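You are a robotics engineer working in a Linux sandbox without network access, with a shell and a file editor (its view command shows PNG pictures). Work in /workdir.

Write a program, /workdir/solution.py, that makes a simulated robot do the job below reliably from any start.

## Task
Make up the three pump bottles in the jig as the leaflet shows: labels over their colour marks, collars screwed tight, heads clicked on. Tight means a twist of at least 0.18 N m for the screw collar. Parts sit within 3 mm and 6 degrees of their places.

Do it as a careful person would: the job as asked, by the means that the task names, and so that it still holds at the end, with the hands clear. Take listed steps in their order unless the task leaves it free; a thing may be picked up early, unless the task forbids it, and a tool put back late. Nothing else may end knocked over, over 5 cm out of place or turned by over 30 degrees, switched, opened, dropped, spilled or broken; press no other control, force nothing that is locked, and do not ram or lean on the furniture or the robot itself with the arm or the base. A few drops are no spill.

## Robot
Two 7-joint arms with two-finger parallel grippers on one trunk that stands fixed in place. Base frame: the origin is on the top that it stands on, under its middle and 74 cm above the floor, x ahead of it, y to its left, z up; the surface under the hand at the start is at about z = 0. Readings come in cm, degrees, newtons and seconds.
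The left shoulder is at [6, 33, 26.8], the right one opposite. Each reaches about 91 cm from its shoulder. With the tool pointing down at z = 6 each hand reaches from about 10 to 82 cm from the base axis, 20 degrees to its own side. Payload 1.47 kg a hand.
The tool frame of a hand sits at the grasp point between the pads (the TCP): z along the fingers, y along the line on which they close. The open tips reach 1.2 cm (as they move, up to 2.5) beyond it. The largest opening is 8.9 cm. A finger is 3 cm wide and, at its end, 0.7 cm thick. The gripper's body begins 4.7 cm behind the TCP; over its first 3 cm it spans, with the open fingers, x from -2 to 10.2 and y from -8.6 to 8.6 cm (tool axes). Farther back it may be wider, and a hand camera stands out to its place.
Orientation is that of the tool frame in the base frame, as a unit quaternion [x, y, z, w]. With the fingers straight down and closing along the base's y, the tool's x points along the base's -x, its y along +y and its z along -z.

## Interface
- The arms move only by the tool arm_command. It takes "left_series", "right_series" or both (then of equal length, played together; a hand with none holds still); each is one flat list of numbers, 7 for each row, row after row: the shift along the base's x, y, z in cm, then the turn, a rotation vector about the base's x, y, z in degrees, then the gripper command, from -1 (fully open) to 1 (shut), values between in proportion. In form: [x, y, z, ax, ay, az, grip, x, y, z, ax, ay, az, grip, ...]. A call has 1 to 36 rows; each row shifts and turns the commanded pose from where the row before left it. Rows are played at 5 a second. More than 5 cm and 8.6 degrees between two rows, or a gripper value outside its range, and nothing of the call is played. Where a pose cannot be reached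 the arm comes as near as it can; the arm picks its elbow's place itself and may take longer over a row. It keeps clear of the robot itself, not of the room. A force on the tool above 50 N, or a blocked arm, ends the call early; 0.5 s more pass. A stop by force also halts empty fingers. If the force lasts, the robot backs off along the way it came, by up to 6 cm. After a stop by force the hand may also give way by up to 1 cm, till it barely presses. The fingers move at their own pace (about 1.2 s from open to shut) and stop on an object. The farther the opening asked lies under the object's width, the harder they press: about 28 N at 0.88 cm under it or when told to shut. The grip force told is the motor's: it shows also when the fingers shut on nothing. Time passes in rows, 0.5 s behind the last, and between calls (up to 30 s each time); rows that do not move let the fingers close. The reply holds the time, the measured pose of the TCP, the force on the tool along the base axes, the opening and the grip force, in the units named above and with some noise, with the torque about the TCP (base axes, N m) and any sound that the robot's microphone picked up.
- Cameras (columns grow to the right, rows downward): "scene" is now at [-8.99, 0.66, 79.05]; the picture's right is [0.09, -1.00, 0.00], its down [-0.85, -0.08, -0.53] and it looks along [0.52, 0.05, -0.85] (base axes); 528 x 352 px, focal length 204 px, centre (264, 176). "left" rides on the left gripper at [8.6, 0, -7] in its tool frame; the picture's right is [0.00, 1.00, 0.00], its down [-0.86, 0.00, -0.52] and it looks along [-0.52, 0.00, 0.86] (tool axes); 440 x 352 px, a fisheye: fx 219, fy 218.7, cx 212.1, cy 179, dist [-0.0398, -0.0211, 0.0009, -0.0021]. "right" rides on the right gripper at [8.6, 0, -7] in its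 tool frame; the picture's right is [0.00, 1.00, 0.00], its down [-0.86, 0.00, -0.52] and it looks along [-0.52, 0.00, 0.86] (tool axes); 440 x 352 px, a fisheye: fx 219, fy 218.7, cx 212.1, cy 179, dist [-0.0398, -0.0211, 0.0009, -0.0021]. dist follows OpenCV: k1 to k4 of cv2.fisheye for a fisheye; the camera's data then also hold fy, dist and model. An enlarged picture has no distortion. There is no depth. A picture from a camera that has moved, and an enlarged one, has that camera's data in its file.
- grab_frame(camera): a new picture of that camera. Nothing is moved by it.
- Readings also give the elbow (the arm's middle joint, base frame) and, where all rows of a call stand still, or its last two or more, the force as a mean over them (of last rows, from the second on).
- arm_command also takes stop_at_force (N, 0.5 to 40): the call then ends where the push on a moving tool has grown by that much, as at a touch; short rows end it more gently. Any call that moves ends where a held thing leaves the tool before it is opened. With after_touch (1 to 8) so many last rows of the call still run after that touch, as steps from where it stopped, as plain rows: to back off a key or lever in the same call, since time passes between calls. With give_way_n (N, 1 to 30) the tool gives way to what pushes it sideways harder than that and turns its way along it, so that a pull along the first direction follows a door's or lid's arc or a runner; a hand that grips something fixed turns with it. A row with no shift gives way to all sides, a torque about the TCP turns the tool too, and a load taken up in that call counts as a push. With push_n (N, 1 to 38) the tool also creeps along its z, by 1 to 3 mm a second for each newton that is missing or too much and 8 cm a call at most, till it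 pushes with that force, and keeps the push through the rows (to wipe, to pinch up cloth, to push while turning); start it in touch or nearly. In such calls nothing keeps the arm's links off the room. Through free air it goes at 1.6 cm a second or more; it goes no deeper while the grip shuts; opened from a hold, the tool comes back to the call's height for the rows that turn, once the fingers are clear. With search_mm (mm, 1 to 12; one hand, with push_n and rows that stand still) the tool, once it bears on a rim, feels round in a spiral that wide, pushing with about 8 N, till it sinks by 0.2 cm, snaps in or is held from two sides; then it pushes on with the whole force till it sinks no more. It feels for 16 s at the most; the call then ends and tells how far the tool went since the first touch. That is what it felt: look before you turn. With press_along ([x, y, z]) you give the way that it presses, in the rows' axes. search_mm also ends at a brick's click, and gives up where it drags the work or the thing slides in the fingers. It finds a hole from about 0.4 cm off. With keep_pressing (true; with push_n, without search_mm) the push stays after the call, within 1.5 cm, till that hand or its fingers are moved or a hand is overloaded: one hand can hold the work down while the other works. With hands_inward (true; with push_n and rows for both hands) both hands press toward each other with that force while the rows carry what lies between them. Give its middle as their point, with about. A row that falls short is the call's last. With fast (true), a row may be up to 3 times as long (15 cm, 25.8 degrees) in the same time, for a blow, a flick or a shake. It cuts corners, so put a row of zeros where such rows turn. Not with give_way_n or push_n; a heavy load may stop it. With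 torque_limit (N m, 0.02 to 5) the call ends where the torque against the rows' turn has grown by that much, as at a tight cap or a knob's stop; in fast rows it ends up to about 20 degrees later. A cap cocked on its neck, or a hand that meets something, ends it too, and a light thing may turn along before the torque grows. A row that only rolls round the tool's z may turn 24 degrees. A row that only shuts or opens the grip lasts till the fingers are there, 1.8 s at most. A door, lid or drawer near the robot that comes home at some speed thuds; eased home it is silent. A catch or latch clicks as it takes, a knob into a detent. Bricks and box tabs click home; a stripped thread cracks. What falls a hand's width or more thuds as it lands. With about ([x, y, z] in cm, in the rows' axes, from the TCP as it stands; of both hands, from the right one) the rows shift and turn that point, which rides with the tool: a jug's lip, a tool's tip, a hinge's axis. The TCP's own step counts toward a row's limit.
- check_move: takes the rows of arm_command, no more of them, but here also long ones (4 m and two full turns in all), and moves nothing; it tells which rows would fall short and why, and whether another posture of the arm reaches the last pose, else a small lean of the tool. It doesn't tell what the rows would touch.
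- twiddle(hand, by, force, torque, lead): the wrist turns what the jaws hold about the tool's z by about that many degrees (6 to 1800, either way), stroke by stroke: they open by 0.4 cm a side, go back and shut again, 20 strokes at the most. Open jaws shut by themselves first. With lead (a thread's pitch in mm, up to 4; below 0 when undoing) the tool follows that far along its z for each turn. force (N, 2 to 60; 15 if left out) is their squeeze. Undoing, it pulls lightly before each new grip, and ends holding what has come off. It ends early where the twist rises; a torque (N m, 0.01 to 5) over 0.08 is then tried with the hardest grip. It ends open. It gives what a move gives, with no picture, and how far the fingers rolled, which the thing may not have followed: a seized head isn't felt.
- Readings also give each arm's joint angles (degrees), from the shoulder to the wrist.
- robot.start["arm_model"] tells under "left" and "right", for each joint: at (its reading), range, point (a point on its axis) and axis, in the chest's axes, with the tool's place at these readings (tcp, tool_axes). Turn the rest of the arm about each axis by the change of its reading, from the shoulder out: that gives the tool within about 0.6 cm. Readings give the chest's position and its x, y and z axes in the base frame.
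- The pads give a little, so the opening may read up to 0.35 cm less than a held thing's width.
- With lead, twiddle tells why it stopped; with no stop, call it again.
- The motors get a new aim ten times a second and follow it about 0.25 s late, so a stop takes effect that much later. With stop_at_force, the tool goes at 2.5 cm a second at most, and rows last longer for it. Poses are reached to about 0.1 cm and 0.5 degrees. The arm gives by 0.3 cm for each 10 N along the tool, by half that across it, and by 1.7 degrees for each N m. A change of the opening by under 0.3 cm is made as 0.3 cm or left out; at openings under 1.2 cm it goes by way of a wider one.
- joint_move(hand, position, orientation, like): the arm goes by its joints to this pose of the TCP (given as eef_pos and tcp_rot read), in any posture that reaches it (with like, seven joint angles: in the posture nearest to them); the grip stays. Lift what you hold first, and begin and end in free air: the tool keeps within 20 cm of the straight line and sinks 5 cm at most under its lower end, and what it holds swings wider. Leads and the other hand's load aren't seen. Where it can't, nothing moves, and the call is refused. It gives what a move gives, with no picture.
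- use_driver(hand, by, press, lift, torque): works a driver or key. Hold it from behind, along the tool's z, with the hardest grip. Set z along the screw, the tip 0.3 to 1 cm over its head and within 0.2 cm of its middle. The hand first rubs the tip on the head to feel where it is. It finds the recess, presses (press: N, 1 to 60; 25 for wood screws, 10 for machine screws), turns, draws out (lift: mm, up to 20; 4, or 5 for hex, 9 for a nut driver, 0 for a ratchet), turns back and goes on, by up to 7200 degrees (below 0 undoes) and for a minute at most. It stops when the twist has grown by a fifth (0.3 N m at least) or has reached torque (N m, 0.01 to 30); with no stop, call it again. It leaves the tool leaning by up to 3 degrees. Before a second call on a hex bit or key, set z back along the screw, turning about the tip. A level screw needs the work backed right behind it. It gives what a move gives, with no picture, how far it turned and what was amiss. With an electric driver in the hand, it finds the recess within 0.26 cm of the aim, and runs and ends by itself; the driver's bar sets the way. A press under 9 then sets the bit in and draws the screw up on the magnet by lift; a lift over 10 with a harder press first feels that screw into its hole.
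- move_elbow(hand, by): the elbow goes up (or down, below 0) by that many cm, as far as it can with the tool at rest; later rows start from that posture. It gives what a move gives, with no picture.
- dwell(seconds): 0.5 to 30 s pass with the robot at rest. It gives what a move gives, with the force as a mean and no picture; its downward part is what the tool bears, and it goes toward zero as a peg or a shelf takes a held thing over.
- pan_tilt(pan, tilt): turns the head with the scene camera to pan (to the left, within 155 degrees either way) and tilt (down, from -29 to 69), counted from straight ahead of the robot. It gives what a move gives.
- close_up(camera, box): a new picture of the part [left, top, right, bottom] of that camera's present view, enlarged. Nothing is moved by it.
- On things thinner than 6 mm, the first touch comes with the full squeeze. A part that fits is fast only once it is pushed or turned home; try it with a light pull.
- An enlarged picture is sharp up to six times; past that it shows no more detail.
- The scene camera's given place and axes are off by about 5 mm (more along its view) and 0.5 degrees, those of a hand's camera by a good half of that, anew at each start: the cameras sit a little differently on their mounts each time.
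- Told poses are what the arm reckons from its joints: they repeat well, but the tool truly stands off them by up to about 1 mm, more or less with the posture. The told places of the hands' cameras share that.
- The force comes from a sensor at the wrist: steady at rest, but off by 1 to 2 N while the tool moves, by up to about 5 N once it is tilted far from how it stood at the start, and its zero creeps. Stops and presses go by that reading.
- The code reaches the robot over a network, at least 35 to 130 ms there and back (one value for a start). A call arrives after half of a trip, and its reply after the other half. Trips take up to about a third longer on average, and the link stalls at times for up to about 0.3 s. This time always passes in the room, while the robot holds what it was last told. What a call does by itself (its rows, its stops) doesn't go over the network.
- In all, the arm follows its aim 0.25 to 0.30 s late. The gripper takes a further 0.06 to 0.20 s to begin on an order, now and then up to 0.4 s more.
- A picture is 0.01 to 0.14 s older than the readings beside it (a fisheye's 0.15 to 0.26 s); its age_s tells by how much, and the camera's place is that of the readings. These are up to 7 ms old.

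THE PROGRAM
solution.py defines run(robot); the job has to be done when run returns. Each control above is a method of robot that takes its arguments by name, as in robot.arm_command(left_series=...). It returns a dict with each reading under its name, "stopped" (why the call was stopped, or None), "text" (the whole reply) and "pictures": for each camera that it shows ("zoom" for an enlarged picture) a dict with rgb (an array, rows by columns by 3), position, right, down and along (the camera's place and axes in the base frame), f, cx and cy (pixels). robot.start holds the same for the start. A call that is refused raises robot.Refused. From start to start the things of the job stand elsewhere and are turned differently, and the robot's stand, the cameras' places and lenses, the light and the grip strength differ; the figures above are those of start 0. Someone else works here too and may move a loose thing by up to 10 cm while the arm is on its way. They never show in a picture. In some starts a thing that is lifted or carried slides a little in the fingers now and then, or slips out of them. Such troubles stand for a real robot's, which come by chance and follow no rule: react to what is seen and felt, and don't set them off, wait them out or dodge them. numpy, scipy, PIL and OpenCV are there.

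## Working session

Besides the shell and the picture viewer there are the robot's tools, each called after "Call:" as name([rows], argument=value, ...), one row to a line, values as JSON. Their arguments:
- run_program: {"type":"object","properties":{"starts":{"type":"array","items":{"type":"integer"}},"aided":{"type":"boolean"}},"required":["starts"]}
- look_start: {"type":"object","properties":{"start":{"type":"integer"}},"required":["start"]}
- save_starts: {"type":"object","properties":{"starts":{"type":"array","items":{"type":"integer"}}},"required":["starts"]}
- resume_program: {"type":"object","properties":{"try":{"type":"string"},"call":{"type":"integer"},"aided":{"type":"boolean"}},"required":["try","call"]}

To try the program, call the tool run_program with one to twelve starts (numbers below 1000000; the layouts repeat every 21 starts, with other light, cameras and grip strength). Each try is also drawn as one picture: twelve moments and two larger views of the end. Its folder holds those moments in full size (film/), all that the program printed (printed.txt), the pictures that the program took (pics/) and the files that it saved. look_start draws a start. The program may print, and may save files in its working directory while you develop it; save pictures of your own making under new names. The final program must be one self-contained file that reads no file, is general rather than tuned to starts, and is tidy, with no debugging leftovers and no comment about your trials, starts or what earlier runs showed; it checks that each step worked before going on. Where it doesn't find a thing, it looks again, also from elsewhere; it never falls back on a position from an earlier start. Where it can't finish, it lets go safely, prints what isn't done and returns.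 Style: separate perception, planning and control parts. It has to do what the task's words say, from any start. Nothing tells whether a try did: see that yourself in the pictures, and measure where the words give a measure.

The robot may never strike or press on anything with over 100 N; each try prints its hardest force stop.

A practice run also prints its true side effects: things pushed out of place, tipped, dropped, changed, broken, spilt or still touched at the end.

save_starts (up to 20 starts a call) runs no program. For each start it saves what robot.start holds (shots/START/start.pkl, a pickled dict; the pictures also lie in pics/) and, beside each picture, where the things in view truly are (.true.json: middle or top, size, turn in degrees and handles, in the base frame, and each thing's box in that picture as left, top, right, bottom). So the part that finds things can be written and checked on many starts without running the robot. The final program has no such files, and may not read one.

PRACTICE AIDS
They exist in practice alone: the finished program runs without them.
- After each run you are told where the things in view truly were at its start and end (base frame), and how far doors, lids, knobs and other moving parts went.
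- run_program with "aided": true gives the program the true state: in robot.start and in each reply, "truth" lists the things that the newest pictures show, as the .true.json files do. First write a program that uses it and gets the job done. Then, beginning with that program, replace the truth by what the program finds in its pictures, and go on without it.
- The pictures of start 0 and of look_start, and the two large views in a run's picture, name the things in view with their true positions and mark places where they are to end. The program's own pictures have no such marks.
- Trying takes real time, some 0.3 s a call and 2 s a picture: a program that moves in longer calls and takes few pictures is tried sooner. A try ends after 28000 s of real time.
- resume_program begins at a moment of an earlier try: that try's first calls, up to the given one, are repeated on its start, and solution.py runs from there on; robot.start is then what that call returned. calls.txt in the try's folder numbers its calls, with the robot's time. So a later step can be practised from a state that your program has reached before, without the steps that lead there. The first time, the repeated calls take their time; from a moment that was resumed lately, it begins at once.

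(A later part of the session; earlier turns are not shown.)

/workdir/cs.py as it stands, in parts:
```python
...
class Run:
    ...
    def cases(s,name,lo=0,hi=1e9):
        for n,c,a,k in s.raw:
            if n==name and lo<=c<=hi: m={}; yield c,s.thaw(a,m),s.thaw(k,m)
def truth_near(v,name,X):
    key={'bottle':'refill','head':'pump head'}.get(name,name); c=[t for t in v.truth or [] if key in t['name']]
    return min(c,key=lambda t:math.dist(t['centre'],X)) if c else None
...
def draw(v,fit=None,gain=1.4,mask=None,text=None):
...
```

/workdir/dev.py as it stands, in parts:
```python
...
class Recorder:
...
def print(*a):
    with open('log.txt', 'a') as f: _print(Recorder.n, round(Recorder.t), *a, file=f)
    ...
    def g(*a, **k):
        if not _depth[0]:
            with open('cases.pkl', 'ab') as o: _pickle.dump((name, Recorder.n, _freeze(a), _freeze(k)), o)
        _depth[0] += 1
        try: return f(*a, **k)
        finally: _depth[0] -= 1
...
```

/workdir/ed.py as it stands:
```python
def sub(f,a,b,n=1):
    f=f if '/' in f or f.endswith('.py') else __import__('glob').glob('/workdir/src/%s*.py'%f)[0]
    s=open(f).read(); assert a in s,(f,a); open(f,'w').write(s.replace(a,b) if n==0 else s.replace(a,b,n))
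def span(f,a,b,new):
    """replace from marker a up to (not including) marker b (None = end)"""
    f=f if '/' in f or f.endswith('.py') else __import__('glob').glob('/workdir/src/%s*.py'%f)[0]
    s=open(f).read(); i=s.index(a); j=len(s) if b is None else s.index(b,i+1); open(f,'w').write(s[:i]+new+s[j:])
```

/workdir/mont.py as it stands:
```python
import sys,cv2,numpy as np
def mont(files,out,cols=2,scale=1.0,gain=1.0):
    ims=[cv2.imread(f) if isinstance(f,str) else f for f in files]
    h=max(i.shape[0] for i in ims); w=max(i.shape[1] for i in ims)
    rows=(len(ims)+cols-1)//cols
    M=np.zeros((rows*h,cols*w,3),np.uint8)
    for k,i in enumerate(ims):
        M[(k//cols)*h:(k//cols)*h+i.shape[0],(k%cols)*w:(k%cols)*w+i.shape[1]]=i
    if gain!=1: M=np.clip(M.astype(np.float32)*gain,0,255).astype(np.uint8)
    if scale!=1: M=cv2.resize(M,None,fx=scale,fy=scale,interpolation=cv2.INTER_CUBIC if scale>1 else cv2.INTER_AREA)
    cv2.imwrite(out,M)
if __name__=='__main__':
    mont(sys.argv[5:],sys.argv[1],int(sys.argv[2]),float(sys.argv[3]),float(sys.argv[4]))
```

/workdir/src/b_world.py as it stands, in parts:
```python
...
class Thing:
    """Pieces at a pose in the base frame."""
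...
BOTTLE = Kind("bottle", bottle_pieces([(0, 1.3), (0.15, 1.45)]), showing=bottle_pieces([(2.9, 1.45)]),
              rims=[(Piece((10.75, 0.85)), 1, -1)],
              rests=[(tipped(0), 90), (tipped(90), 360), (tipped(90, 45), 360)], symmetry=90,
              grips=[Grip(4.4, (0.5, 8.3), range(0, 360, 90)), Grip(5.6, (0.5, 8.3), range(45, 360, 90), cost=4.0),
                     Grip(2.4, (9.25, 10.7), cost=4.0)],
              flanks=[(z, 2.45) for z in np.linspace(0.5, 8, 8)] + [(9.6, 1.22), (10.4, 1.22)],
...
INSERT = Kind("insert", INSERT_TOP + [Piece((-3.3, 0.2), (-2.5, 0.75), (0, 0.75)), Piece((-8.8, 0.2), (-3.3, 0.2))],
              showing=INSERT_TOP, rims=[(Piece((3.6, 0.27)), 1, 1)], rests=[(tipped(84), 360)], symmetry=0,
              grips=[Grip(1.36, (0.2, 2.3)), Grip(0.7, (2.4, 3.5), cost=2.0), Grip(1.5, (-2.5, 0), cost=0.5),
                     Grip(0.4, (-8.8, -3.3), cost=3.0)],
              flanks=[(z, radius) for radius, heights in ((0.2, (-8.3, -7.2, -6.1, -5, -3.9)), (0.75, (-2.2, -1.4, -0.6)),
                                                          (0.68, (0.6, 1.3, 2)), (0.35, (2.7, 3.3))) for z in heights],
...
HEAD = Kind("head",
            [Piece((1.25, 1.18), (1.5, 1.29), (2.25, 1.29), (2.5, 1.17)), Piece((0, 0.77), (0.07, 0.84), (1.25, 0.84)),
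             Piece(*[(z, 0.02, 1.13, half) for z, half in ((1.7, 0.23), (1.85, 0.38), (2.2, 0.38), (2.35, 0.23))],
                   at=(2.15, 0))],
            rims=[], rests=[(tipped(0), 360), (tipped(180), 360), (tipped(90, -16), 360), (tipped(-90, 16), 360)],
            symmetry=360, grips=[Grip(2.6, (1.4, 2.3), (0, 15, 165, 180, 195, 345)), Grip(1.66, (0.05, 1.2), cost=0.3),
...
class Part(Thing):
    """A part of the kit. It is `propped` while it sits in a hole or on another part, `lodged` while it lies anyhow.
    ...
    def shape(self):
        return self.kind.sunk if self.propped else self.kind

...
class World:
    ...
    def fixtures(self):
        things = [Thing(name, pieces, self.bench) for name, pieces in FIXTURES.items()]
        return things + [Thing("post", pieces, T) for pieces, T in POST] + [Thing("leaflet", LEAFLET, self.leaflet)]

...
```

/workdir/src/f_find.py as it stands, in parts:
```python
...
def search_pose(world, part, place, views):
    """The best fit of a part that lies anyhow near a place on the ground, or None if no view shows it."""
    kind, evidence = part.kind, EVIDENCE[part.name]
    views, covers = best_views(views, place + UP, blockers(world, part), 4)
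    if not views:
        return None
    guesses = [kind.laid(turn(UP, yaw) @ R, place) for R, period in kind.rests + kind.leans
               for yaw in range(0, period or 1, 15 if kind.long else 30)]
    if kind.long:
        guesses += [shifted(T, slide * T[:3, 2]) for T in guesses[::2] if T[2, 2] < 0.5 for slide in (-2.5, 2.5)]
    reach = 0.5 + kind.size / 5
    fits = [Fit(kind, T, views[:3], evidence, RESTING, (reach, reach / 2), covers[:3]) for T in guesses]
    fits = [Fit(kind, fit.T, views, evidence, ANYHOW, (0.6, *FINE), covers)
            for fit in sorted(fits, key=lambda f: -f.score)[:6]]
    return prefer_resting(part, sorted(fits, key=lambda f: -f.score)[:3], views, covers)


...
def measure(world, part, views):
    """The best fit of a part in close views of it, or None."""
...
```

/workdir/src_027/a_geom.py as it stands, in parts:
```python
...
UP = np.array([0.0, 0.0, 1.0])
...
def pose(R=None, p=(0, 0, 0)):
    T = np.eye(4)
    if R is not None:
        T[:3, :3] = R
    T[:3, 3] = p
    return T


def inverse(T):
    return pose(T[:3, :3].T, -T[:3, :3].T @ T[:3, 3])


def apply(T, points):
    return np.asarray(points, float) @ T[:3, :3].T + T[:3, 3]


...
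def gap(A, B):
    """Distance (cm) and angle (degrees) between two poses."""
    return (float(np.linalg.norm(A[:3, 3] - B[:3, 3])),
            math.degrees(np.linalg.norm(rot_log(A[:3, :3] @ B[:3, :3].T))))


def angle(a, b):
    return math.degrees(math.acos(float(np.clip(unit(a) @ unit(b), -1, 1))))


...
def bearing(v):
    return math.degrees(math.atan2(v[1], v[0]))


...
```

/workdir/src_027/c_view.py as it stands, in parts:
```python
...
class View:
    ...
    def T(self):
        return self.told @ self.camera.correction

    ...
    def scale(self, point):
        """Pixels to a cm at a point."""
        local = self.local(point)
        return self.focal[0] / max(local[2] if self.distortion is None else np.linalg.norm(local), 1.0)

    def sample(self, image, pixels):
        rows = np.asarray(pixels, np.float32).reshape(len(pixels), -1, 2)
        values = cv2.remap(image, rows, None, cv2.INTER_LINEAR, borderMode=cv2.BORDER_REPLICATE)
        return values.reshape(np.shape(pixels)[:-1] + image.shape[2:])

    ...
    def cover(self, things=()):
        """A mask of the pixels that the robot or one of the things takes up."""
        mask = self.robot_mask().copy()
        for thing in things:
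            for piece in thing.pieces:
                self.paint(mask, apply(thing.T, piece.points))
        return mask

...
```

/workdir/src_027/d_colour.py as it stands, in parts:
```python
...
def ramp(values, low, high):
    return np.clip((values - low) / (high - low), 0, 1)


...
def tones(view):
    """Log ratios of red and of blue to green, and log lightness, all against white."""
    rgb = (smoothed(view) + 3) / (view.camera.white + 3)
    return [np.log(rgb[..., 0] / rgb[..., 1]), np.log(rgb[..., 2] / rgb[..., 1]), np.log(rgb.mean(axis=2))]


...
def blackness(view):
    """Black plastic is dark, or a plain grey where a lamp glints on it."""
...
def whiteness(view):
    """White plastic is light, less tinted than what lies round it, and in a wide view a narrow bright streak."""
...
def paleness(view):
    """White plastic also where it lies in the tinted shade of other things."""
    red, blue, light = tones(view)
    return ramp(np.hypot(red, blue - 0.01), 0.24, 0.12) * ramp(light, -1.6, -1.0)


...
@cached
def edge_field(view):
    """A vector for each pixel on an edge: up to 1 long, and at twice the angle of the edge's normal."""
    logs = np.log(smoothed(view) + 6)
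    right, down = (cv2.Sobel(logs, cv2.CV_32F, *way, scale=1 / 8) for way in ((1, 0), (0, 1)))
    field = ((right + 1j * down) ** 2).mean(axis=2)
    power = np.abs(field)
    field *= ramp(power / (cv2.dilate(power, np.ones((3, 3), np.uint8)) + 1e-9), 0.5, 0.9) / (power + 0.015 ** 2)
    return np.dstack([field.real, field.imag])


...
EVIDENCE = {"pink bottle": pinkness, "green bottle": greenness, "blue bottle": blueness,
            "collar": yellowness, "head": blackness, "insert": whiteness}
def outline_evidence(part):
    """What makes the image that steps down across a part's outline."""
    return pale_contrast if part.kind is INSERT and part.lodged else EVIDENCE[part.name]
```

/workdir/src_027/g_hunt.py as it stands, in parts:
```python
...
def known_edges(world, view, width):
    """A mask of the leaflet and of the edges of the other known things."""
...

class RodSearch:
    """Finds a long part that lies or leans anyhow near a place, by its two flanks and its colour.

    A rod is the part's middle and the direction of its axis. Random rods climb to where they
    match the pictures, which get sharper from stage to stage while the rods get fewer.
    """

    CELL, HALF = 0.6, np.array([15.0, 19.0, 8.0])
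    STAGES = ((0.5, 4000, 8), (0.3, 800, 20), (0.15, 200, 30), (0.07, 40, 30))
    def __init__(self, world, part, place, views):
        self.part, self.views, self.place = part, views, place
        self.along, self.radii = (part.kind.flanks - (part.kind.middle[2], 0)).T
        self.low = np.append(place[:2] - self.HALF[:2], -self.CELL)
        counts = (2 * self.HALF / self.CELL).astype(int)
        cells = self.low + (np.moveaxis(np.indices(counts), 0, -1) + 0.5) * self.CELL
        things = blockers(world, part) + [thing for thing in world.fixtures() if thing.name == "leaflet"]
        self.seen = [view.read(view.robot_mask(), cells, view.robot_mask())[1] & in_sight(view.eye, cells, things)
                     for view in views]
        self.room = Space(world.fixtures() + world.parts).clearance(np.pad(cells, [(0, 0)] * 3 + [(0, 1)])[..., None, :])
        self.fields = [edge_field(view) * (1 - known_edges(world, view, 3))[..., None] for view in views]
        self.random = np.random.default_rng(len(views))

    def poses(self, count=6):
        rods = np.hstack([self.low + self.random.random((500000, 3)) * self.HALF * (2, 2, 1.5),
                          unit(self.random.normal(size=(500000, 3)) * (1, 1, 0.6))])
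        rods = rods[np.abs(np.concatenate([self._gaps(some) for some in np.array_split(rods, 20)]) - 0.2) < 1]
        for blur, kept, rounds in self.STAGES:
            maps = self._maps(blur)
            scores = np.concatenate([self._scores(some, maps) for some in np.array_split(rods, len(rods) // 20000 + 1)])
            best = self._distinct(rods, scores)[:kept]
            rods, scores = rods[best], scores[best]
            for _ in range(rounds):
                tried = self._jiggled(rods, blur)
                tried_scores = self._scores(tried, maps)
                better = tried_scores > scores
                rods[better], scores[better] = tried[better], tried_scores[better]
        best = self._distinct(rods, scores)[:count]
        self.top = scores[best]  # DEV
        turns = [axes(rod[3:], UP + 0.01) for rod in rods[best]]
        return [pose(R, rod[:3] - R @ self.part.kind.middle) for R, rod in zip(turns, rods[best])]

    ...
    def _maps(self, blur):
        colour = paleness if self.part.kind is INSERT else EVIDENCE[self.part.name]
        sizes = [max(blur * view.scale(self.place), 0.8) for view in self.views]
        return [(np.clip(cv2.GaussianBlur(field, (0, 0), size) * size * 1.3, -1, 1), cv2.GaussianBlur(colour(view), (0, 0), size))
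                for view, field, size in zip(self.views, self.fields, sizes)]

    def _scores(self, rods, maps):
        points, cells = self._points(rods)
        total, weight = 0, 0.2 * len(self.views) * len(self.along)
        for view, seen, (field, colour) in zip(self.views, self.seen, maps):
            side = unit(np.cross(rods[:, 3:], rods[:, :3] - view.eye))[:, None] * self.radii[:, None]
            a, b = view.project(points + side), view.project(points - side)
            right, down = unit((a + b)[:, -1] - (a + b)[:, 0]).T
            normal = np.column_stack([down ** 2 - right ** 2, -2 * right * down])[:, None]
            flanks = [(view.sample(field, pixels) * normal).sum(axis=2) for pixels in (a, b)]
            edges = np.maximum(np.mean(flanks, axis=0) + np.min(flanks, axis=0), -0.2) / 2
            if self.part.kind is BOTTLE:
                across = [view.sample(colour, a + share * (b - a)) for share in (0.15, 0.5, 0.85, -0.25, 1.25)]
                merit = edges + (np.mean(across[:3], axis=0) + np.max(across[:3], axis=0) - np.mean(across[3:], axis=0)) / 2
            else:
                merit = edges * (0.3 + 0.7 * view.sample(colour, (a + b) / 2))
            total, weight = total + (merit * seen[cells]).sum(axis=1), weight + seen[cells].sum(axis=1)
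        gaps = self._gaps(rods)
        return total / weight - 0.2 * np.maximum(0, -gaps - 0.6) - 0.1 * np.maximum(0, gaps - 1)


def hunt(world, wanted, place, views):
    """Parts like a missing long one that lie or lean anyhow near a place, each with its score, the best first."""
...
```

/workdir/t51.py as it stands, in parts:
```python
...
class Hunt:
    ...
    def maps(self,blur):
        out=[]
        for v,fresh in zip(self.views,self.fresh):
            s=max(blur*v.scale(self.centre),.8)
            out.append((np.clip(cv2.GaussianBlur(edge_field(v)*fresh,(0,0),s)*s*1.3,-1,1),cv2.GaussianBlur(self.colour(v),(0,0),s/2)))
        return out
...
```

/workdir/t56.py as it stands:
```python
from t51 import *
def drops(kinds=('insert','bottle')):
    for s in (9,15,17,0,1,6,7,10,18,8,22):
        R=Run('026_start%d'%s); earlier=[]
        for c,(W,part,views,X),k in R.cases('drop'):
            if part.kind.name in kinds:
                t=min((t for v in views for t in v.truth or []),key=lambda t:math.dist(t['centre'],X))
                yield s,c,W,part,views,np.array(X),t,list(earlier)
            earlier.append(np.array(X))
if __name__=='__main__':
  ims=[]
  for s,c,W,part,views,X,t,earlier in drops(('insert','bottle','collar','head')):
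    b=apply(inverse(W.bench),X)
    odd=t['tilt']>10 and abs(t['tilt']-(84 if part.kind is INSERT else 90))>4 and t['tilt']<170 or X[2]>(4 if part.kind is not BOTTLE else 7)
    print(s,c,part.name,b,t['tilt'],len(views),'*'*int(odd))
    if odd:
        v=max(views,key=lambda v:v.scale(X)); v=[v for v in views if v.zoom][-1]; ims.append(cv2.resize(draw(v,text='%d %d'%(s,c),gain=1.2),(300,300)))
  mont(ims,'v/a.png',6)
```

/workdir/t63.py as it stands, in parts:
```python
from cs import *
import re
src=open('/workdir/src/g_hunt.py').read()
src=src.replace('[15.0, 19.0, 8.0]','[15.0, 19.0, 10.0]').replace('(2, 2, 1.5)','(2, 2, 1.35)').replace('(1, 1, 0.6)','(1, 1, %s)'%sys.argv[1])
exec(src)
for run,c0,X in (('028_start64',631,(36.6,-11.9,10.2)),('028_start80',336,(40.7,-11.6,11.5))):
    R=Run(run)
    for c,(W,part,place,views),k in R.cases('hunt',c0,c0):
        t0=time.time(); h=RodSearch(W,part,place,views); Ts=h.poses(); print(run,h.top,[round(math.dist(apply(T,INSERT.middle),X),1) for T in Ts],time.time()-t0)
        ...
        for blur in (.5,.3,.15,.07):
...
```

View /workdir/v/a.png

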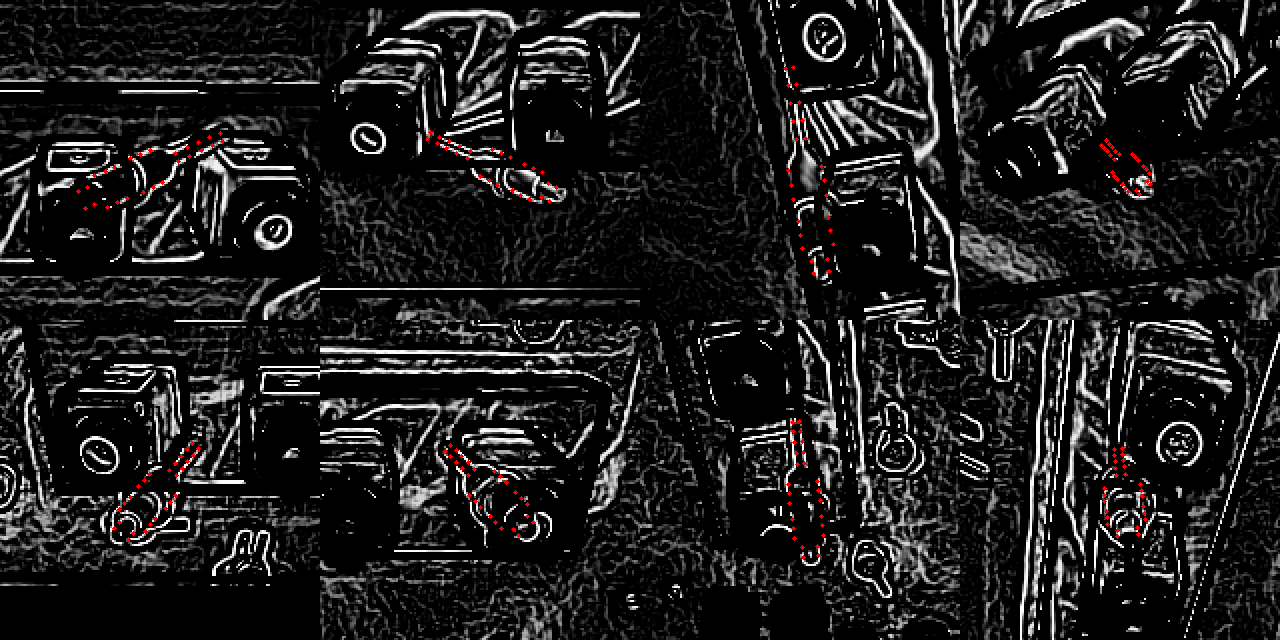

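```bash
cd /workdir && cp src/g_hunt.py g_old.txt && cat > e3.py <<'E'
from ed import *
sub('g_','[15.0, 19.0, 8.0]','[15.0, 19.0, 10.0]'); sub('g_','(2, 2, 1.5)','(2, 2, 1.35)'); sub('g_','(1, 1, 0.6)','(1, 1, 0.8)')
sub('g_','''        self.fields = [edge_field(view) * (1 - known_edges(world, view, 3))[..., None] for view in views]
''','''        self.plain = [np.float32(1 - known_edges(world, view, 3)) for view in views]
''')
span('g_','        sizes = [max(blur','    def _scores','''        maps = []
        for view, plain in zip(self.views, self.plain):
            size = max(blur * view.scale(self.place), 0.8)
            field, *others = (cv2.GaussianBlur(image, (0, 0), size)
                              for image in (edge_field(view) * plain[..., None], plain, colour(view)))
            maps.append((np.clip(field * size * 1.3, -1, 1), *others))
        return maps

''')
sub('g_','for view, seen, (field, colour) in','for view, seen, (field, plain, colour) in')
sub('g_','''            if self.part.kind is BOTTLE:
                across''','''            weights = seen[cells]
            if self.part.kind is BOTTLE:
                across''')
sub('g_','''            total, weight = total + (merit * seen[cells]).sum(axis=1), weight + seen[cells].sum(axis=1)
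''','''                weights = weights * view.sample(plain, a) * view.sample(plain, b)
            total, weight = total + (merit * seen[cells]).sum(axis=1), weight + weights.sum(axis=1)
''')
sub('g_','def poses(self, count=6)','def poses(self, count=10)')
E
python3 e3.py; python3 t63.py 0.8
```

```text
028_start64 [0.3  0.29 0.29 0.28 0.28 0.27 0.27 0.26 0.25 0.25] [10.4, 13.8, 10.2, 9.6, 14.0, 10.0, 10.2, 13.8, 9.2, 9.6] 4.067880868911743
   0.5 0.61 [ 36.59 -11.66   9.86   0.11  -0.62   0.78] [0.17] [1.   0.92 0.85 0.46]
   0.3 0.49 [ 36.61 -11.71   9.86   0.07  -0.62   0.78] [-0.37] [0.92 0.92 0.85 0.46]
   0.15 0.32 [ 36.61 -11.75   9.81   0.1   -0.59   0.8 ] [-0.37] [0.92 0.92 0.85 0.38]
   0.07 0.23 [ 36.64 -11.81   9.93   0.09  -0.58   0.81] [-0.37] [0.92 0.92 0.85 0.38]
[(0.15, array([ 43.27, -22.07,   3.61]), 87), (0.1, array([ 43.64, -17.84,   4.94]), 90), (0.08, array([ 43.71, -17.52,   5.19]), 82), (0.08, array([ 43.72, -18.14,   5.29]), 80), (0.07, array([ 43.4 , -16.79,   5.75]), 85), (0.07, array([ 43.65, -22.73,   4.77]), 81), (0.01, array([ 43.43, -22.95,   5.49]), 87), (-0.03, array([ 43.68, -17.47,   4.73]), 53), (-0.04, array([43.66, -9.05,  4.48]), 66), (-0.06, array([43.72, -9.35,  4.77]), 56)]
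028_start80 [0.27 0.26 0.25 0.25 0.25 0.25 0.25 0.23 0.23 0.23] [27.5, 10.5, 10.9, 19.8, 19.9, 7.3, 15.1, 10.9, 30.9, 9.1] 3.4489712715148926
   0.5 0.65 [43.36 -6.58  7.01 -0.04 -0.9   0.43] [0.19] [1. 1. 1. 1.]
   0.3 0.39 [42.74 -8.01  9.23  0.03  0.92 -0.4 ] [0.61] [1. 1. 1. 1.]
   0.15 0.23 [ 40.68 -11.58  10.8    0.03  -0.14   0.99] [-0.52] [0.92 0.92 0.92 0.69]
   0.07 0.13 [ 40.68 -11.74  11.81  -0.01  -0.13   0.99] [0.03] [1.   1.   1.   0.62]
[(0.23, array([43.06, -5.78,  2.31]), 89), (0.17, array([42.99,  0.91,  2.76]), 89), (0.16, array([42.97, -4.92,  2.59]), 75), (0.12, array([43.31, -7.37,  5.13]), 92), (0.11, array([42.87, -3.92,  3.77]), 110), (0.07, array([43.4 , -5.03,  5.68]), 85), (0.01, array([52.57, 11.19,  0.48]), 89), (-0.07, array([52.46, 14.03,  0.45]), 80), (-0.1, array([ 52.62, -22.26,   0.25]), 88), (-0.12, array([ 52.54, -23.23,   0.75]), 82)]
```

```bash
cd /workdir && cat > t65.py <<'E'
from cs import *
ims=[]
for run,c0 in (('028_start64',631),('028_start80',336)):
    R=Run(run)
    for c,(W,part,place,views),k in R.cases('hunt',c0,c0):
        for v in views:
            cov=v.cover([t for t in W.fixtures() if t.name in('jig','rack','leaflet')])>0
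            b=v.cover([p for p in W.parts if p.kind is BOTTLE for p in [Thing('b',p.shape.outlined,p.T)]])>0
            i=v.cover([Thing('b',p.shape.outlined,p.T) for p in W.parts if p.kind is INSERT])>0
            pale=cov&~b|i
            im=np.dstack([paleness(v)*255,paleness(v)*255*~pale,whiteness(v)*255*~pale]).astype(np.uint8)
            ims.append(cv2.resize(im,(330,330)))
mont(ims,'v/a.png',4)
E
python3 t65.py
```

```text
(no output)
```

View /workdir/v/a.png

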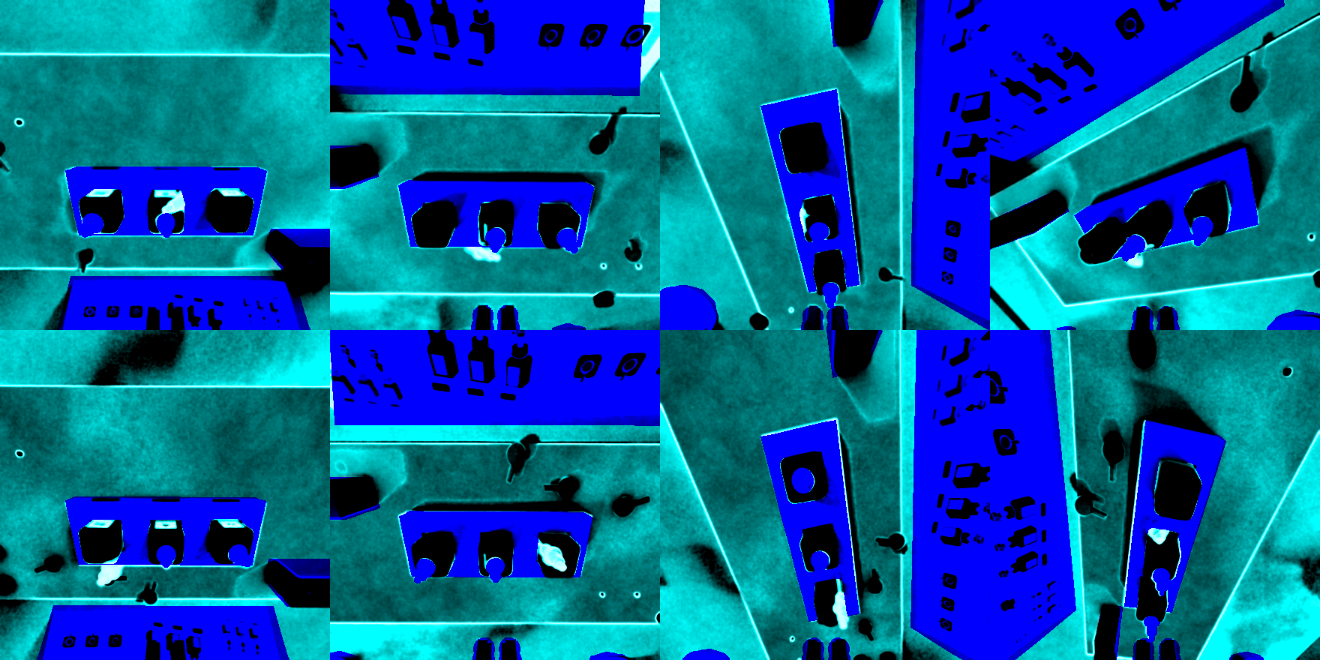

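```bash
cd /workdir && cp g_old.txt src/g_hunt.py && cat > e3.py <<'E'
from ed import *
sub('g_','[15.0, 19.0, 8.0]','[15.0, 19.0, 10.0]'); sub('g_','(2, 2, 1.5)','(2, 2, 1.35)'); sub('g_','(1, 1, 0.6)','(1, 1, 0.8)')
sub('g_','''class RodSearch:''','''def stray_white(world, view):
    """Positive where a view is white though no known pale thing is there, and negative where it is not white."""
    def cover(kind):
        return view.cover([Thing(kind.name, part.shape.outlined, part.T) for part in world.parts if part.kind is kind]) > 0

    pale = view.cover([thing for thing in world.fixtures() if thing.name in ("jig", "rack", "leaflet", "post")]) > 0
    pale = cv2.dilate(np.uint8(pale & ~cover(BOTTLE) | cover(INSERT)), np.ones((3, 3), np.uint8))
    return np.float32((whiteness(view) - 0.3) * (1 - pale))


class RodSearch:''')
sub('g_','''        self.random =''','''        self.strays = [stray_white(world, view) for view in views]
        self.random =''')
span('g_','        sizes = [max(blur','    def _scores','''        maps = []
        for view, field, stray in zip(self.views, self.fields, self.strays):
            size = max(blur * view.scale(self.place), 0.8)
            field, *others = (cv2.GaussianBlur(image, (0, 0), size) for image in (field, colour(view), stray))
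            maps.append((np.clip(field * size * 1.3, -1, 1), *others))
        return maps

''')
sub('g_','for view, seen, (field, colour) in','for view, seen, (field, colour, stray) in')
sub('g_','''                merit = edges * (0.3 + 0.7 * view.sample(colour, (a + b) / 2))
''','''                merit = edges * (0.3 + 0.7 * view.sample(colour, (a + b) / 2)) + WS * self.radii * view.sample(stray, (a + b) / 2)
''')
sub('g_','def poses(self, count=6)','def poses(self, count=10)')
E
python3 e3.py; sed -i 's/^exec(src)$/exec(src); WS=float(sys.argv[2])/' t63.py; python3 t63.py 0.8 1.0 | grep -v '^  '; python3 t63.py 0.8 2.0| grep -v '^  '
```

```text
028_start64 [0.21 0.17 0.15 0.15 0.14 0.14 0.13 0.13 0.13 0.13] [0.3, 14.4, 14.6, 30.4, 10.7, 10.5, 7.3, 0.5, 14.0, 3.5] 3.878679037094116
[(0.2, array([ 36.66, -11.85,   9.98]), 38), (0.18, array([ 43.21, -17.29,   3.2 ]), 88), (0.18, array([ 36.59, -11.75,  10.17]), 41), (0.15, array([ 43.27, -22.92,   3.64]), 80), (0.11, array([ 43.45, -22.97,   4.81]), 93), (0.01, array([ 43.49, -22.03,   3.64]), 59), (0.0, array([37.07, -9.71,  7.46]), 78), (-0.05, array([ 42.51, -14.09,   6.12]), 91), (-0.06, array([ 43.62, -17.9 ,   4.23]), 43), (-0.1, array([ 56.62, -33.62,   1.94]), 21)]
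028_start80 [0.19 0.19 0.18 0.18 0.17 0.17 0.17 0.16 0.16 0.16] [15.2, 14.2, 0.4, 15.6, 10.9, 15.1, 11.0, 10.1, 13.0, 10.5] 3.4921069145202637
[(0.62, array([ 40.7 , -11.63,  11.49]), 7), (0.31, array([42.95,  1.81,  2.99]), 98), (0.25, array([42.98,  1.02,  1.89]), 74), (0.23, array([42.99, -2.77,  1.5 ]), 91), (0.22, array([43.08, -4.48,  2.46]), 102), (0.2, array([42.99, -0.68,  2.63]), 86), (0.19, array([42.98, -5.79,  1.91]), 87), (0.18, array([43.04, -6.49,  2.53]), 84), (0.16, array([42.96,  0.39,  1.96]), 78), (0.12, array([43.12, -3.48,  3.86]), 81)]
028_start64 [0.28 0.27 0.24 0.23 0.21 0.2  0.2  0.2  0.2  0.2 ] [0.3, 1.0, 1.2, 1.5, 0.4, 0.8, 32.8, 33.4, 30.3, 28.6] 4.501789569854736
[(0.22, array([ 36.67, -11.85,  10.03]), 39), (0.2, array([ 36.67, -11.82,   9.96]), 39), (0.2, array([ 36.67, -11.83,   9.99]), 39), (0.19, array([ 36.48, -11.94,   9.71]), 35), (0.09, array([ 36.46, -12.  ,  10.22]), 37), (0.04, array([ 35.86, -12.94,   9.5 ]), 27), (-0.04, array([ 58.38, -35.17,   2.42]), 47), (-0.04, array([ 56.47, -32.47,   5.64]), 144), (-0.07, array([ 58.51, -35.42,   1.88]), 42), (-0.12, array([ 57.34, -33.68,   4.59]), 37)]
028_start80 [0.29 0.28 0.27 0.25 0.22 0.21 0.21 0.2  0.19 0.19] [0.8, 0.6, 1.5, 2.7, 2.8, 2.1, 9.9, 14.5, 1.0, 15.6] 3.498152017593384
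[(0.62, array([ 40.7 , -11.64,  11.49]), 7), (0.61, array([ 40.7 , -11.63,  11.5 ]), 7), (0.2, array([43.15, -5.42,  3.33]), 85), (0.19, array([42.96, -0.24,  2.46]), 73), (0.14, array([42.95,  1.59,  2.92]), 79), (0.04, array([39.61, -9.73, 12.22]), 28), (0.02, array([ 40.89, -12.82,  11.68]), 20), (-0.02, array([ 40.7 , -10.54,  13.3 ]), 32), (-0.06, array([ 39.26, -12.23,  11.17]), 32), (-0.09, array([ 40.11, -10.81,  13.78]), 25)]
```

```bash
cd /workdir && cat > t66.py <<'E'
from t56 import *
par=int(sys.argv[1])
for n,(s,c,W,part,views,X,t,earlier) in enumerate(drops(['insert'])):
    b=apply(inverse(W.bench),X)
    if n%2!=par or abs(b[1])>18 or abs(b[0])>13: continue
    vs=[views[k] for k in(1,7,13,4)]; part=Part(part.kind,pose(),part.colour); row=[]
    for WS in (0,1,2):
        import lib; lib.WS=WS
        r=hunt(W,part,W.bench[:3,3]+(1,0,3),vs); r=[(sc,p) for sc,p in r if not any(math.dist(p.middle,e)<3 for e in earlier) or math.dist(p.middle,X)<1.5]
        k=next((k for k,(sc,p) in enumerate(r) if math.dist(p.middle,X)<1.5),None)
        row.append('  --- (%.2f)'%(r[0][0] if r else 0) if k is None else '#%d %.2f    '%(k,r[k][0]))
    print(s,c,b.round(),t['tilt'],*row,flush=True)
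E
(OMP_NUM_THREADS=1 python3 t66.py 0 > o1.txt 2>&1 & OMP_NUM_THREADS=1 python3 t66.py 1 > o2.txt 2>&1; wait); cat o1.txt o2.txt
```

```text
9 272 [-9. 12.  4.] 64 #0 0.51     #0 0.51     #0 0.50    
9 385 [ 11. -14.   2.] 88   --- (0.14)   --- (0.08)   --- (0.04)
17 318 [-8.  4.  2.] 84 #0 0.87     #0 0.87     #0 0.87    
17 431 [ 1. -4.  6.] 82 #0 0.60       --- (0.00)   --- (0.09)
6 355 [-9.  2.  2.] 84 #0 0.70     #0 0.70     #0 0.69    
7 278 [6. 2. 2.] 84 #0 0.57     #0 0.58     #0 0.57    
7 403 [ 6. -3.  4.] 120 #0 0.73     #0 0.72     #0 0.73    
10 336 [1. 5. 6.] 82 #0 0.49     #0 0.49     #0 0.49    
22 304 [-11.  -1.   2.] 84 #0 0.79     #0 0.79     #0 0.78    
22 430 [12. -9.  2.] 91 #0 0.76     #0 0.75     #0 0.76    
9 330 [ 2. 15.  2.] 84 #0 0.54     #0 0.56     #0 0.56    
15 304 [ 1. 11. 11.] 4   --- (0.04) #0 0.52     #0 0.55    
0 323 [ 1. -4.  6.] 82 #0 0.43     #0 0.43     #0 0.43    
0 432 [6. 6. 2.] 84 #0 0.62     #0 0.62     #0 0.62    
6 297 [-3. -4.  6.] 81 #0 0.24     #0 0.65     #0 0.64    
6 410 [ 8. -5.  2.] 84 #0 0.76     #0 0.75     #0 0.74    
7 339 [11. -5.  3.] 104 #0 0.74     #0 0.73     #0 0.73    
10 393 [ 7. 15.  2.] 84 #0 0.66     #0 0.66     #0 0.65    
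8 308 [ 9. -5.  2.] 84 #0 0.63     #0 0.63     #0 0.63    
22 363 [-2.  5.  6.] 81 #0 0.68       --- (0.00)   --- (0.00)
```

```bash
cd /workdir && cat > t67.py <<'E'
from t56 import *
import lib
for n,(s,c,W,part,views,X,t,earlier) in enumerate(drops(['insert'])):
    if (s,c) not in ((17,431),(22,363)): continue
    vs=[views[k] for k in(1,7,13,4)]; part=Part(part.kind,pose(),part.colour)
    for WS in (0,1.5):
        lib.WS=WS
        h=RodSearch(W,part,W.bench[:3,3]+(1,0,3),vs); Ts=h.poses(40)
        print(s,c,WS,' '.join('%.2f%s'%(sc,'OK' if math.dist(apply(T,INSERT.middle),X)<1.5 else 'e' if any(math.dist(apply(T,INSERT.middle),e)<7 for e in earlier) else '') for sc,T in zip(h.top,Ts)))
E
python3 t67.py
```

```text
17 431 0 0.27e 0.23e 0.22e 0.20e 0.19e 0.18OK 0.18e 0.16e 0.16e 0.16e 0.15e 0.15e 0.14e 0.14e 0.14e 0.14e 0.14OK 0.14e 0.13e 0.13e 0.13e 0.13e 0.12e 0.12e 0.12e 0.12e 0.12e 0.11e 0.11 0.11e 0.11e 0.11e 0.11e 0.11e 0.10 0.10e
17 431 1.5 0.57e 0.48e 0.46e 0.44e 0.40e 0.40e 0.35e 0.34e 0.33e 0.32e 0.32e 0.32e 0.31e 0.31e 0.30e 0.30e 0.28 0.27e 0.27e 0.27e 0.27e 0.26e 0.25e 0.25e 0.24e 0.23e 0.22e 0.22e 0.22e 0.21e 0.20e 0.20e 0.19OK 0.19e 0.19e 0.19e
22 363 0 0.28e 0.27e 0.21e 0.19OK 0.19e 0.18e 0.16 0.16 0.16e 0.15 0.14 0.14e 0.14OK 0.13 0.13 0.13e 0.13 0.13e 0.13 0.13e 0.12e 0.12e 0.12e 0.12 0.12e 0.12e 0.12e 0.12 0.11e 0.11e 0.11 0.11e 0.11e 0.11 0.11e 0.11
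22 363 1.5 0.57e 0.56e 0.53e 0.41e 0.40e 0.40e 0.39e 0.38e 0.36e 0.34e 0.34e 0.32e 0.32e 0.31e 0.31e 0.30e 0.29e 0.29e 0.29e 0.29e 0.29e 0.28e 0.26e 0.26e 0.25e 0.25e 0.25e 0.23e 0.23e 0.23OK 0.21e 0.21e 0.21e 0.20e 0.19e
```

```bash
cd /workdir && cat > e3.py <<'E'
from ed import *
sub('g_','''                merit = edges * (0.3 + 0.7 * view.sample(colour, (a + b) / 2)) + WS * self.radii * view.sample(stray, (a + b) / 2)
''','''                pale, white = (view.sample(image, (a + b) / 2) for image in (colour, stray))
                merit = edges * (0.3 + 0.7 * pale) + 1.5 * self.radii * white
''')
sub('g_','''        self.top = scores[best]  # DEV
''','')
E
python3 e3.py; cat > t68.py <<'E'
from cs import *
R=Run('028_start70'); ims=[]
for c,(W,part,views),k in R.cases('measure',1460,1480):
    f=measure(W,part,views); print(c,part.name,f.score,f.scores.values(),apply(f.T,HEAD.middle),angle(f.T[:3,2],UP),bearing(f.T[:3,0]),truth_near(views[-1],'head',part.middle))
for v in views: ims.append(draw(v,f,gain=2.5))
for v in views: ims.append(cv2.cvtColor((blackness(v)*255).astype(np.uint8),cv2.COLOR_GRAY2BGR))
mont(ims,'v/a.png',len(views))
E
python3 t68.py; grep -nE "DROP|Setback|Giving|locate head|candidate head" runs/028_start70/log.txt | tail -32 | cut -c1-170
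```

```text
1463 head 0.40355093459847236 dict_values([np.float64(0.3254960614194403), np.float64(0.5406133298080952)]) [ 36.93 -31.93   2.12] 179.98637623857647 73.93730868046744 {'name': 'pump head', 'centre': [37.6, -31.2, 2.2], 'size': [2.6, 4.7, 2.5], 'yaw': -37.0, 'tilt': 180, 'foot_top_z': [0.9, 3.4]}
1470 head 0.27821801190881584 dict_values([np.float64(0.43256211647801823), np.float64(0.1501575401927597)]) [ 36.96 -31.91   2.13] 179.98025512177546 127.02531859405222 {'name': 'pump head', 'centre': [37.6, -31.2, 2.2], 'size': [2.6, 4.7, 2.5], 'yaw': -37.0, 'tilt': 180, 'foot_top_z': [0.9, 3.4]}
1474 head 0.2588545997214794 dict_values([np.float64(0.24522335701801923), np.float64(0.4256568768479706), np.float64(0.1369582966653248)]) [ 36.96 -31.9    2.13] 179.99111165676453 127.30730511607518 {'name': 'pump head', 'centre': [37.6, -31.2, 2.2], 'size': [2.6, 4.7, 2.5], 'yaw': -37.0, 'tilt': 180, 'foot_top_z': [0.9, 3.4]}
351:1847 2795 locate head (0.24, array([0.15, 0.53, 0.15]), array([ 36.95, -31.91,   2.14]), 180)
352:1847 2795 Setback: the head is no longer where it was.
353:1866 2815 candidate head 0.49 [ 36.48 -42.35   2.15] None False
354:1873 2825 locate head (0.61, array([0.61, 0.61]), array([ 36.46, -42.38,   2.14]), 0)
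355:1873 2825 candidate head 0.4 [49.96 16.86  2.19] None False
356:1882 2841 locate head (0.17, array([0.27, 0.06]), array([49.35, 15.75,  2.19]), 90)
357:1888 2850 locate head (0.15, array([0.27, 0.01, 0.06]), array([49.36, 15.75,  2.19]), 90)
358:1888 2850 candidate head 0.27 [44.69 -6.85  2.19] None False
359:1895 2858 locate head (0.15, array([0.13, 0.17]), array([43.69, -6.14,  2.19]), 90)
360:1900 2866 locate head (0.15, array([0.13, 0.17]), array([43.69, -6.14,  2.19]), 90)
361:1900 2866 candidate head 0.23 [ 36.98 -31.88   2.16] None False
362:1910 2879 locate head (0.39, array([0.56, 0.3 ]), array([ 36.93, -31.9 ,   2.13]), 180)
364:1928 2903 locate head (0.29, array([0.17, 0.44]), array([ 36.97, -31.91,   2.14]), 180)
365:1932 2908 locate head (0.24, array([0.14, 0.15, 0.52]), array([ 36.96, -31.92,   2.13]), 180)
366:1932 2908 Setback: the head is no longer where it was.
367:1951 2928 candidate head 0.49 [ 36.49 -42.4    2.14] None False
368:1958 2938 locate head (0.65, array([0.66, 0.64]), array([ 36.46, -42.37,   2.11]), 0)
369:1958 2938 candidate head 0.39 [49.9  15.86  2.19] None False
370:1967 2953 locate head (0.16, array([0.25, 0.07]), array([49.34, 15.76,  2.19]), 90)
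371:1972 2961 locate head (0.16, array([0.16, 0.08, 0.24]), array([49.12, 15.85,  2.19]), 90)
372:1972 2961 candidate head 0.32 [42.25 15.43  2.15] None False
373:1982 2973 locate head (0.11, array([0.12, 0.1 ]), array([42.93, 18.64,  2.15]), 0)
374:1988 2982 locate head (0.1, array([0.05, 0.14, 0.1 ]), array([44.21, 16.45,  2.15]), 0)
375:1988 2982 candidate head 0.27 [44.7  -6.8   2.19] None False
376:1995 2992 locate head (0.17, array([0.17, 0.17]), array([43.66, -6.19,  2.19]), 90)
377:2001 3000 locate head (0.17, array([0.17, 0.17]), array([43.66, -6.19,  2.19]), 90)
378:2001 3000 candidate head 0.23 [ 36.97 -31.89   2.16] None False
379:2011 3014 locate head (0.4, array([0.32, 0.51]), array([ 36.93, -31.93,   2.12]), 180)
381:2029 3036 locate head (0.32, array([0.18, 0.48]), array([ 36.95, -31.91,   2.14]), 180)
382:2033 3042 locate head (0.25, array([0.15, 0.55, 0.15]), array([ 36.95, -31.91,   2.14]), 180)
383:2033 3042 Setback: the head is no longer where it was.
384:2034 3044 Giving up: the head is no longer where it was.
```

View /workdir/v/a.png

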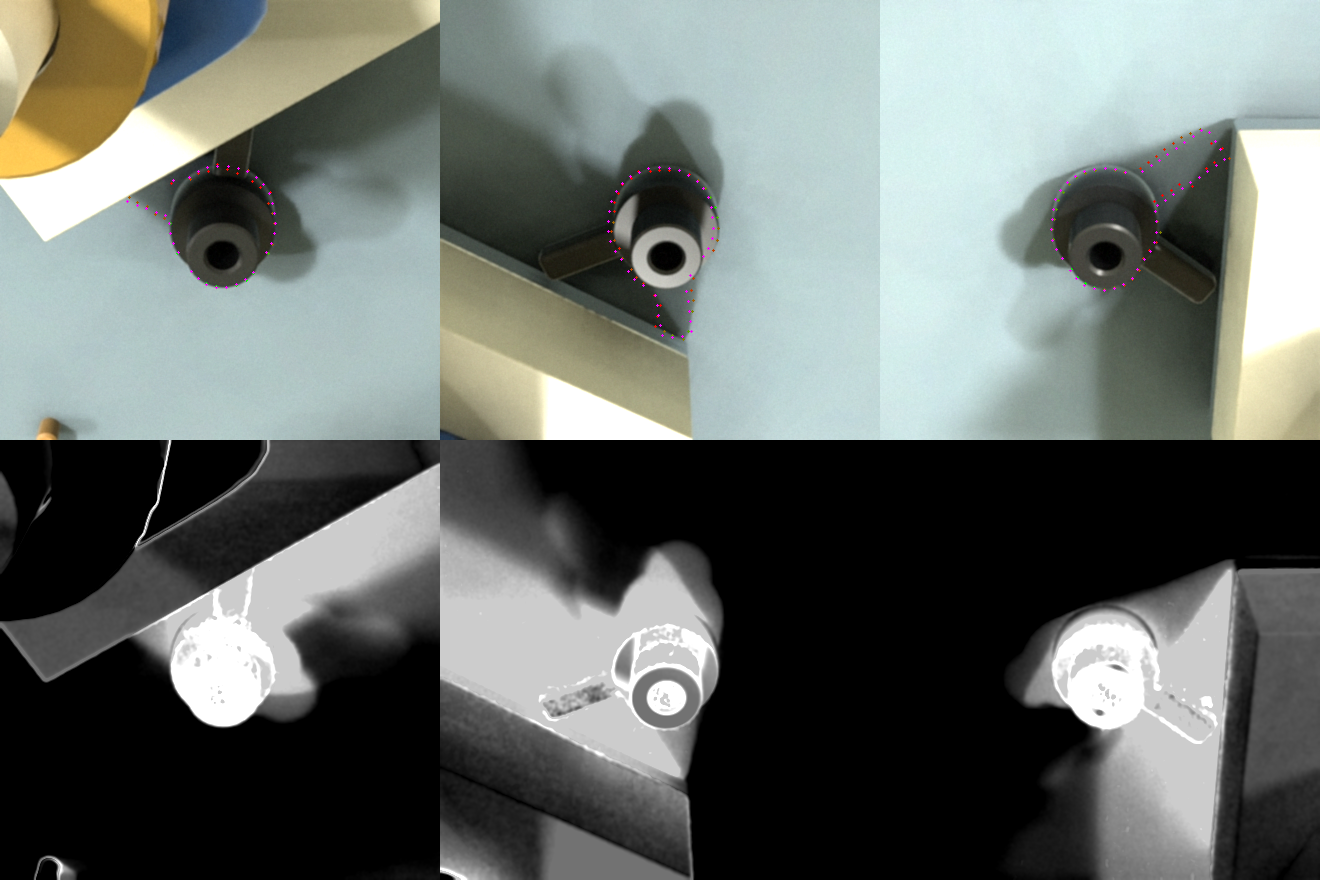

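```bash
cd /workdir && cat > t69.py <<'E'
from cs import *
import lib
@cached
def dark_contrast(view):
    light=tones(view)[2]; black=blackness(view)
    k=int(view.focal[0]/100)*2+1
    shade=cv2.GaussianBlur(ramp(cv2.erode(cv2.medianBlur(np.uint8(black*255),k),np.ones((k,k),np.uint8))/255,.4,.7).astype(np.float32),(0,0),k/2)
    edge=shade*ramp(-light,1.0,3.5)*G
    return np.dstack([black,edge,-edge])
R=Run('028_start70'); ims=[]
for G in (3,6):
  R.cache.clear()
  for c,(W,part,views),k in R.cases('measure',1460,1520):
    lib.EVIDENCE['head']=dark_contrast
    f=measure(W,part,views); t=truth_near(views[-1],'head',part.middle)
    lib.EVIDENCE['head']=blackness; g=measure(W,part,views)
    print(G,c,'%.2f'%f.score,np.array(list(f.scores.values())),apply(f.T,HEAD.middle),round(angle(f.T[:3,2],UP)),round(bearing(f.T[:3,0])),'| %.2f'%g.score,t and (t['centre'],t['yaw']))
E
timeout 500 python3 t69.py
```

```text
3 1463 0.57 [0.56 0.61] [ 36.93 -31.91   2.12] 180 53 | 0.40 ([37.6, -31.2, 2.2], -37.0)
3 1470 0.45 [0.58 0.35] [ 36.94 -31.91   2.13] 180 55 | 0.28 ([37.6, -31.2, 2.2], -37.0)
3 1474 0.48 [0.55 0.58 0.32] [ 36.96 -31.9    2.14] 180 55 | 0.26 ([37.6, -31.2, 2.2], -37.0)
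3 1500 0.66 [0.69 0.62] [ 36.46 -42.38   2.12] 0 -148 | 0.62 ([35.6, -43.0, 2.2], -58.0)
3 1509 0.17 [0.24 0.09] [49.38 15.73  2.19] 90 93 | 0.17 ([38.0, -15.5, 16.7], -91.0)
3 1515 0.15 [0.24 0.   0.08] [49.38 15.63  2.19] 90 93 | 0.14 ([38.0, -15.5, 16.7], -91.0)
6 1463 0.66 [0.66 0.67] [ 36.93 -31.9    2.12] 180 53 | 0.40 ([37.6, -31.2, 2.2], -37.0)
6 1470 0.54 [0.63 0.47] [ 36.94 -31.92   2.14] 180 55 | 0.28 ([37.6, -31.2, 2.2], -37.0)
6 1474 0.43 [0.38 0.64 0.31] [ 36.95 -31.91   2.11] 180 75 | 0.26 ([37.6, -31.2, 2.2], -37.0)
6 1500 0.69 [0.7  0.67] [ 36.47 -42.38   2.12] 0 -148 | 0.62 ([35.6, -43.0, 2.2], -58.0)
6 1509 0.17 [0.24 0.09] [49.38 15.73  2.19] 90 93 | 0.17 ([38.0, -15.5, 16.7], -91.0)
6 1515 0.14 [0.24 0.   0.08] [49.38 15.41  2.19] 90 93 | 0.14 ([38.0, -15.5, 16.7], -91.0)
```

```bash
cd /workdir && cat > e3.py <<'E'
from ed import *
sub('d_','''@cached
def edge_field''','''@cached
def dark_contrast(view):
    """Images of which one steps down from black plastic to anything else, be it a deep shadow."""
    size = int(view.focal[0] / 100) * 2 + 1
    dark = cv2.erode(cv2.medianBlur(np.uint8(blackness(view) * 255), size), np.ones((size, size), np.uint8))
    shade = cv2.GaussianBlur(ramp(np.float32(dark / 255), 0.4, 0.7), (0, 0), size / 2) * ramp(-tones(view)[2], 1.0, 3.5)
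    return np.dstack([blackness(view), 3 * shade, -3 * shade])


@cached
def edge_field''')
sub('d_','''    return pale_contrast if part.kind is INSERT and part.lodged else EVIDENCE[part.name]
''','''    if part.kind is INSERT and part.lodged:
        return pale_contrast
    return dark_contrast if part.kind is HEAD and not part.propped else EVIDENCE[part.name]
''')
sub('f_','kind, evidence = part.kind, EVIDENCE[part.name]','kind, evidence = part.kind, outline_evidence(part)')
E
python3 e3.py; cat > t70.py <<'E'
from cs import *
import lib,os
par=int(sys.argv[1]); new=lib.dark_contrast
runs=[r for r in sorted(os.listdir('runs')) if r.startswith(('028','027'))]
for run in runs[par::2]:
    R=Run(run); n=0
    for c,(W,part,views),k in R.cases('measure'):
        if part.kind is not HEAD or part.propped: continue
        n+=1
        if n>7: break
        lib.dark_contrast=blackness; g=measure(W,part,views); lib.dark_contrast=new; f=measure(W,part,views)
        if not f: continue
        d,a=gap(f.T,g.T)
        print(run,c,'%.2f %.2f  d %.2f a %.0f'%(g.score,f.score,d,a),round(angle(f.T[:3,2],UP)),'*'*int(d>.08 or a>3),flush=True)
E
(OMP_NUM_THREADS=1 timeout 560 python3 t70.py 0 > o1.txt 2>&1 & OMP_NUM_THREADS=1 timeout 560 python3 t70.py 1 > o2.txt 2>&1; wait); cat o1.txt o2.txt | wc -l;  cat o1.txt o2.txt | awk '$3<0.45 || /\*/'
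```

```text
104
027_start88 762 0.38 0.38  d 0.00 a 0 180 
027_start92 575 0.36 0.37  d 0.00 a 0 180 
027_start92 579 0.40 0.40  d 0.00 a 0 180 
028_start80 386 0.35 0.35  d 0.00 a 0 164 
027_start91 750 0.21 0.17  d 3.34 a 92 0 *
027_start91 753 0.17 0.15  d 2.11 a 111 90 *
028_start70 1417 0.14 0.14  d 0.00 a 0 90 
028_start81 954 0.24 0.26  d 1.21 a 90 0 *
028_start81 958 0.21 0.20  d 0.06 a 47 180 *
028_start81 975 0.17 0.17  d 0.02 a 0 90 
028_start81 979 0.18 0.19  d 0.00 a 0 180 
```

```bash
cd /workdir && cat > t68.py <<'E'
from cs import *
ims=[];ims2=[]
for run,c0 in (('027_start88',762),('027_start92',575)):
  R=Run(run)
  for c,(W,part,views),k in R.cases('measure',c0,c0):
    f=measure(W,part,views); print(c,part.name,f.score,f.scores.values(),apply(f.T,HEAD.middle),angle(f.T[:3,2],UP),bearing(f.T[:3,0]))
    for v in views[-2:]: ims.append(cv2.resize(draw(v,f,gain=1.5),(330,330))); ims2.append(cv2.resize(cv2.cvtColor((blackness(v)*255).astype(np.uint8),cv2.COLOR_GRAY2BGR),(330,330)))
mont(ims+ims2,'v/a.png',4)
E
python3 t68.py; grep -h "locate head" runs/02[457]*/log.txt | grep -E "180\)$" | sed -E 's/.*head \(([0-9.]+),.*/\1/' | sort -n | tr '\n' ' '
```

```text
762 head 0.3796624659216962 dict_values([np.float64(0.5364699725505776), np.float64(0.24094664670230495)]) [45.88 18.48 11.56] 179.98981581334138 -3.667775217542437
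575 head 0.36747437983455045 dict_values([np.float64(0.20085654219287966), np.float64(0.555476301345936)]) [45.86  8.52 11.54] 179.9881449696464 -1.2293152585251625
0.14 0.14 0.14 0.14 0.15 0.15 0.15 0.16 0.16 0.16 0.16 0.16 0.16 0.17 0.17 0.17 0.17 0.17 0.17 0.17 0.17 0.17 0.18 0.18 0.18 0.18 0.18 0.18 0.19 0.19 0.19 0.2 0.2 0.36 0.38 0.4 0.42 0.43 0.43 0.45 0.46 0.48 0.49 0.49 0.5 0.51 0.55 0.56 0.57 0.58 0.58 0.58 0.58 0.6 0.61 0.63 0.63 
```

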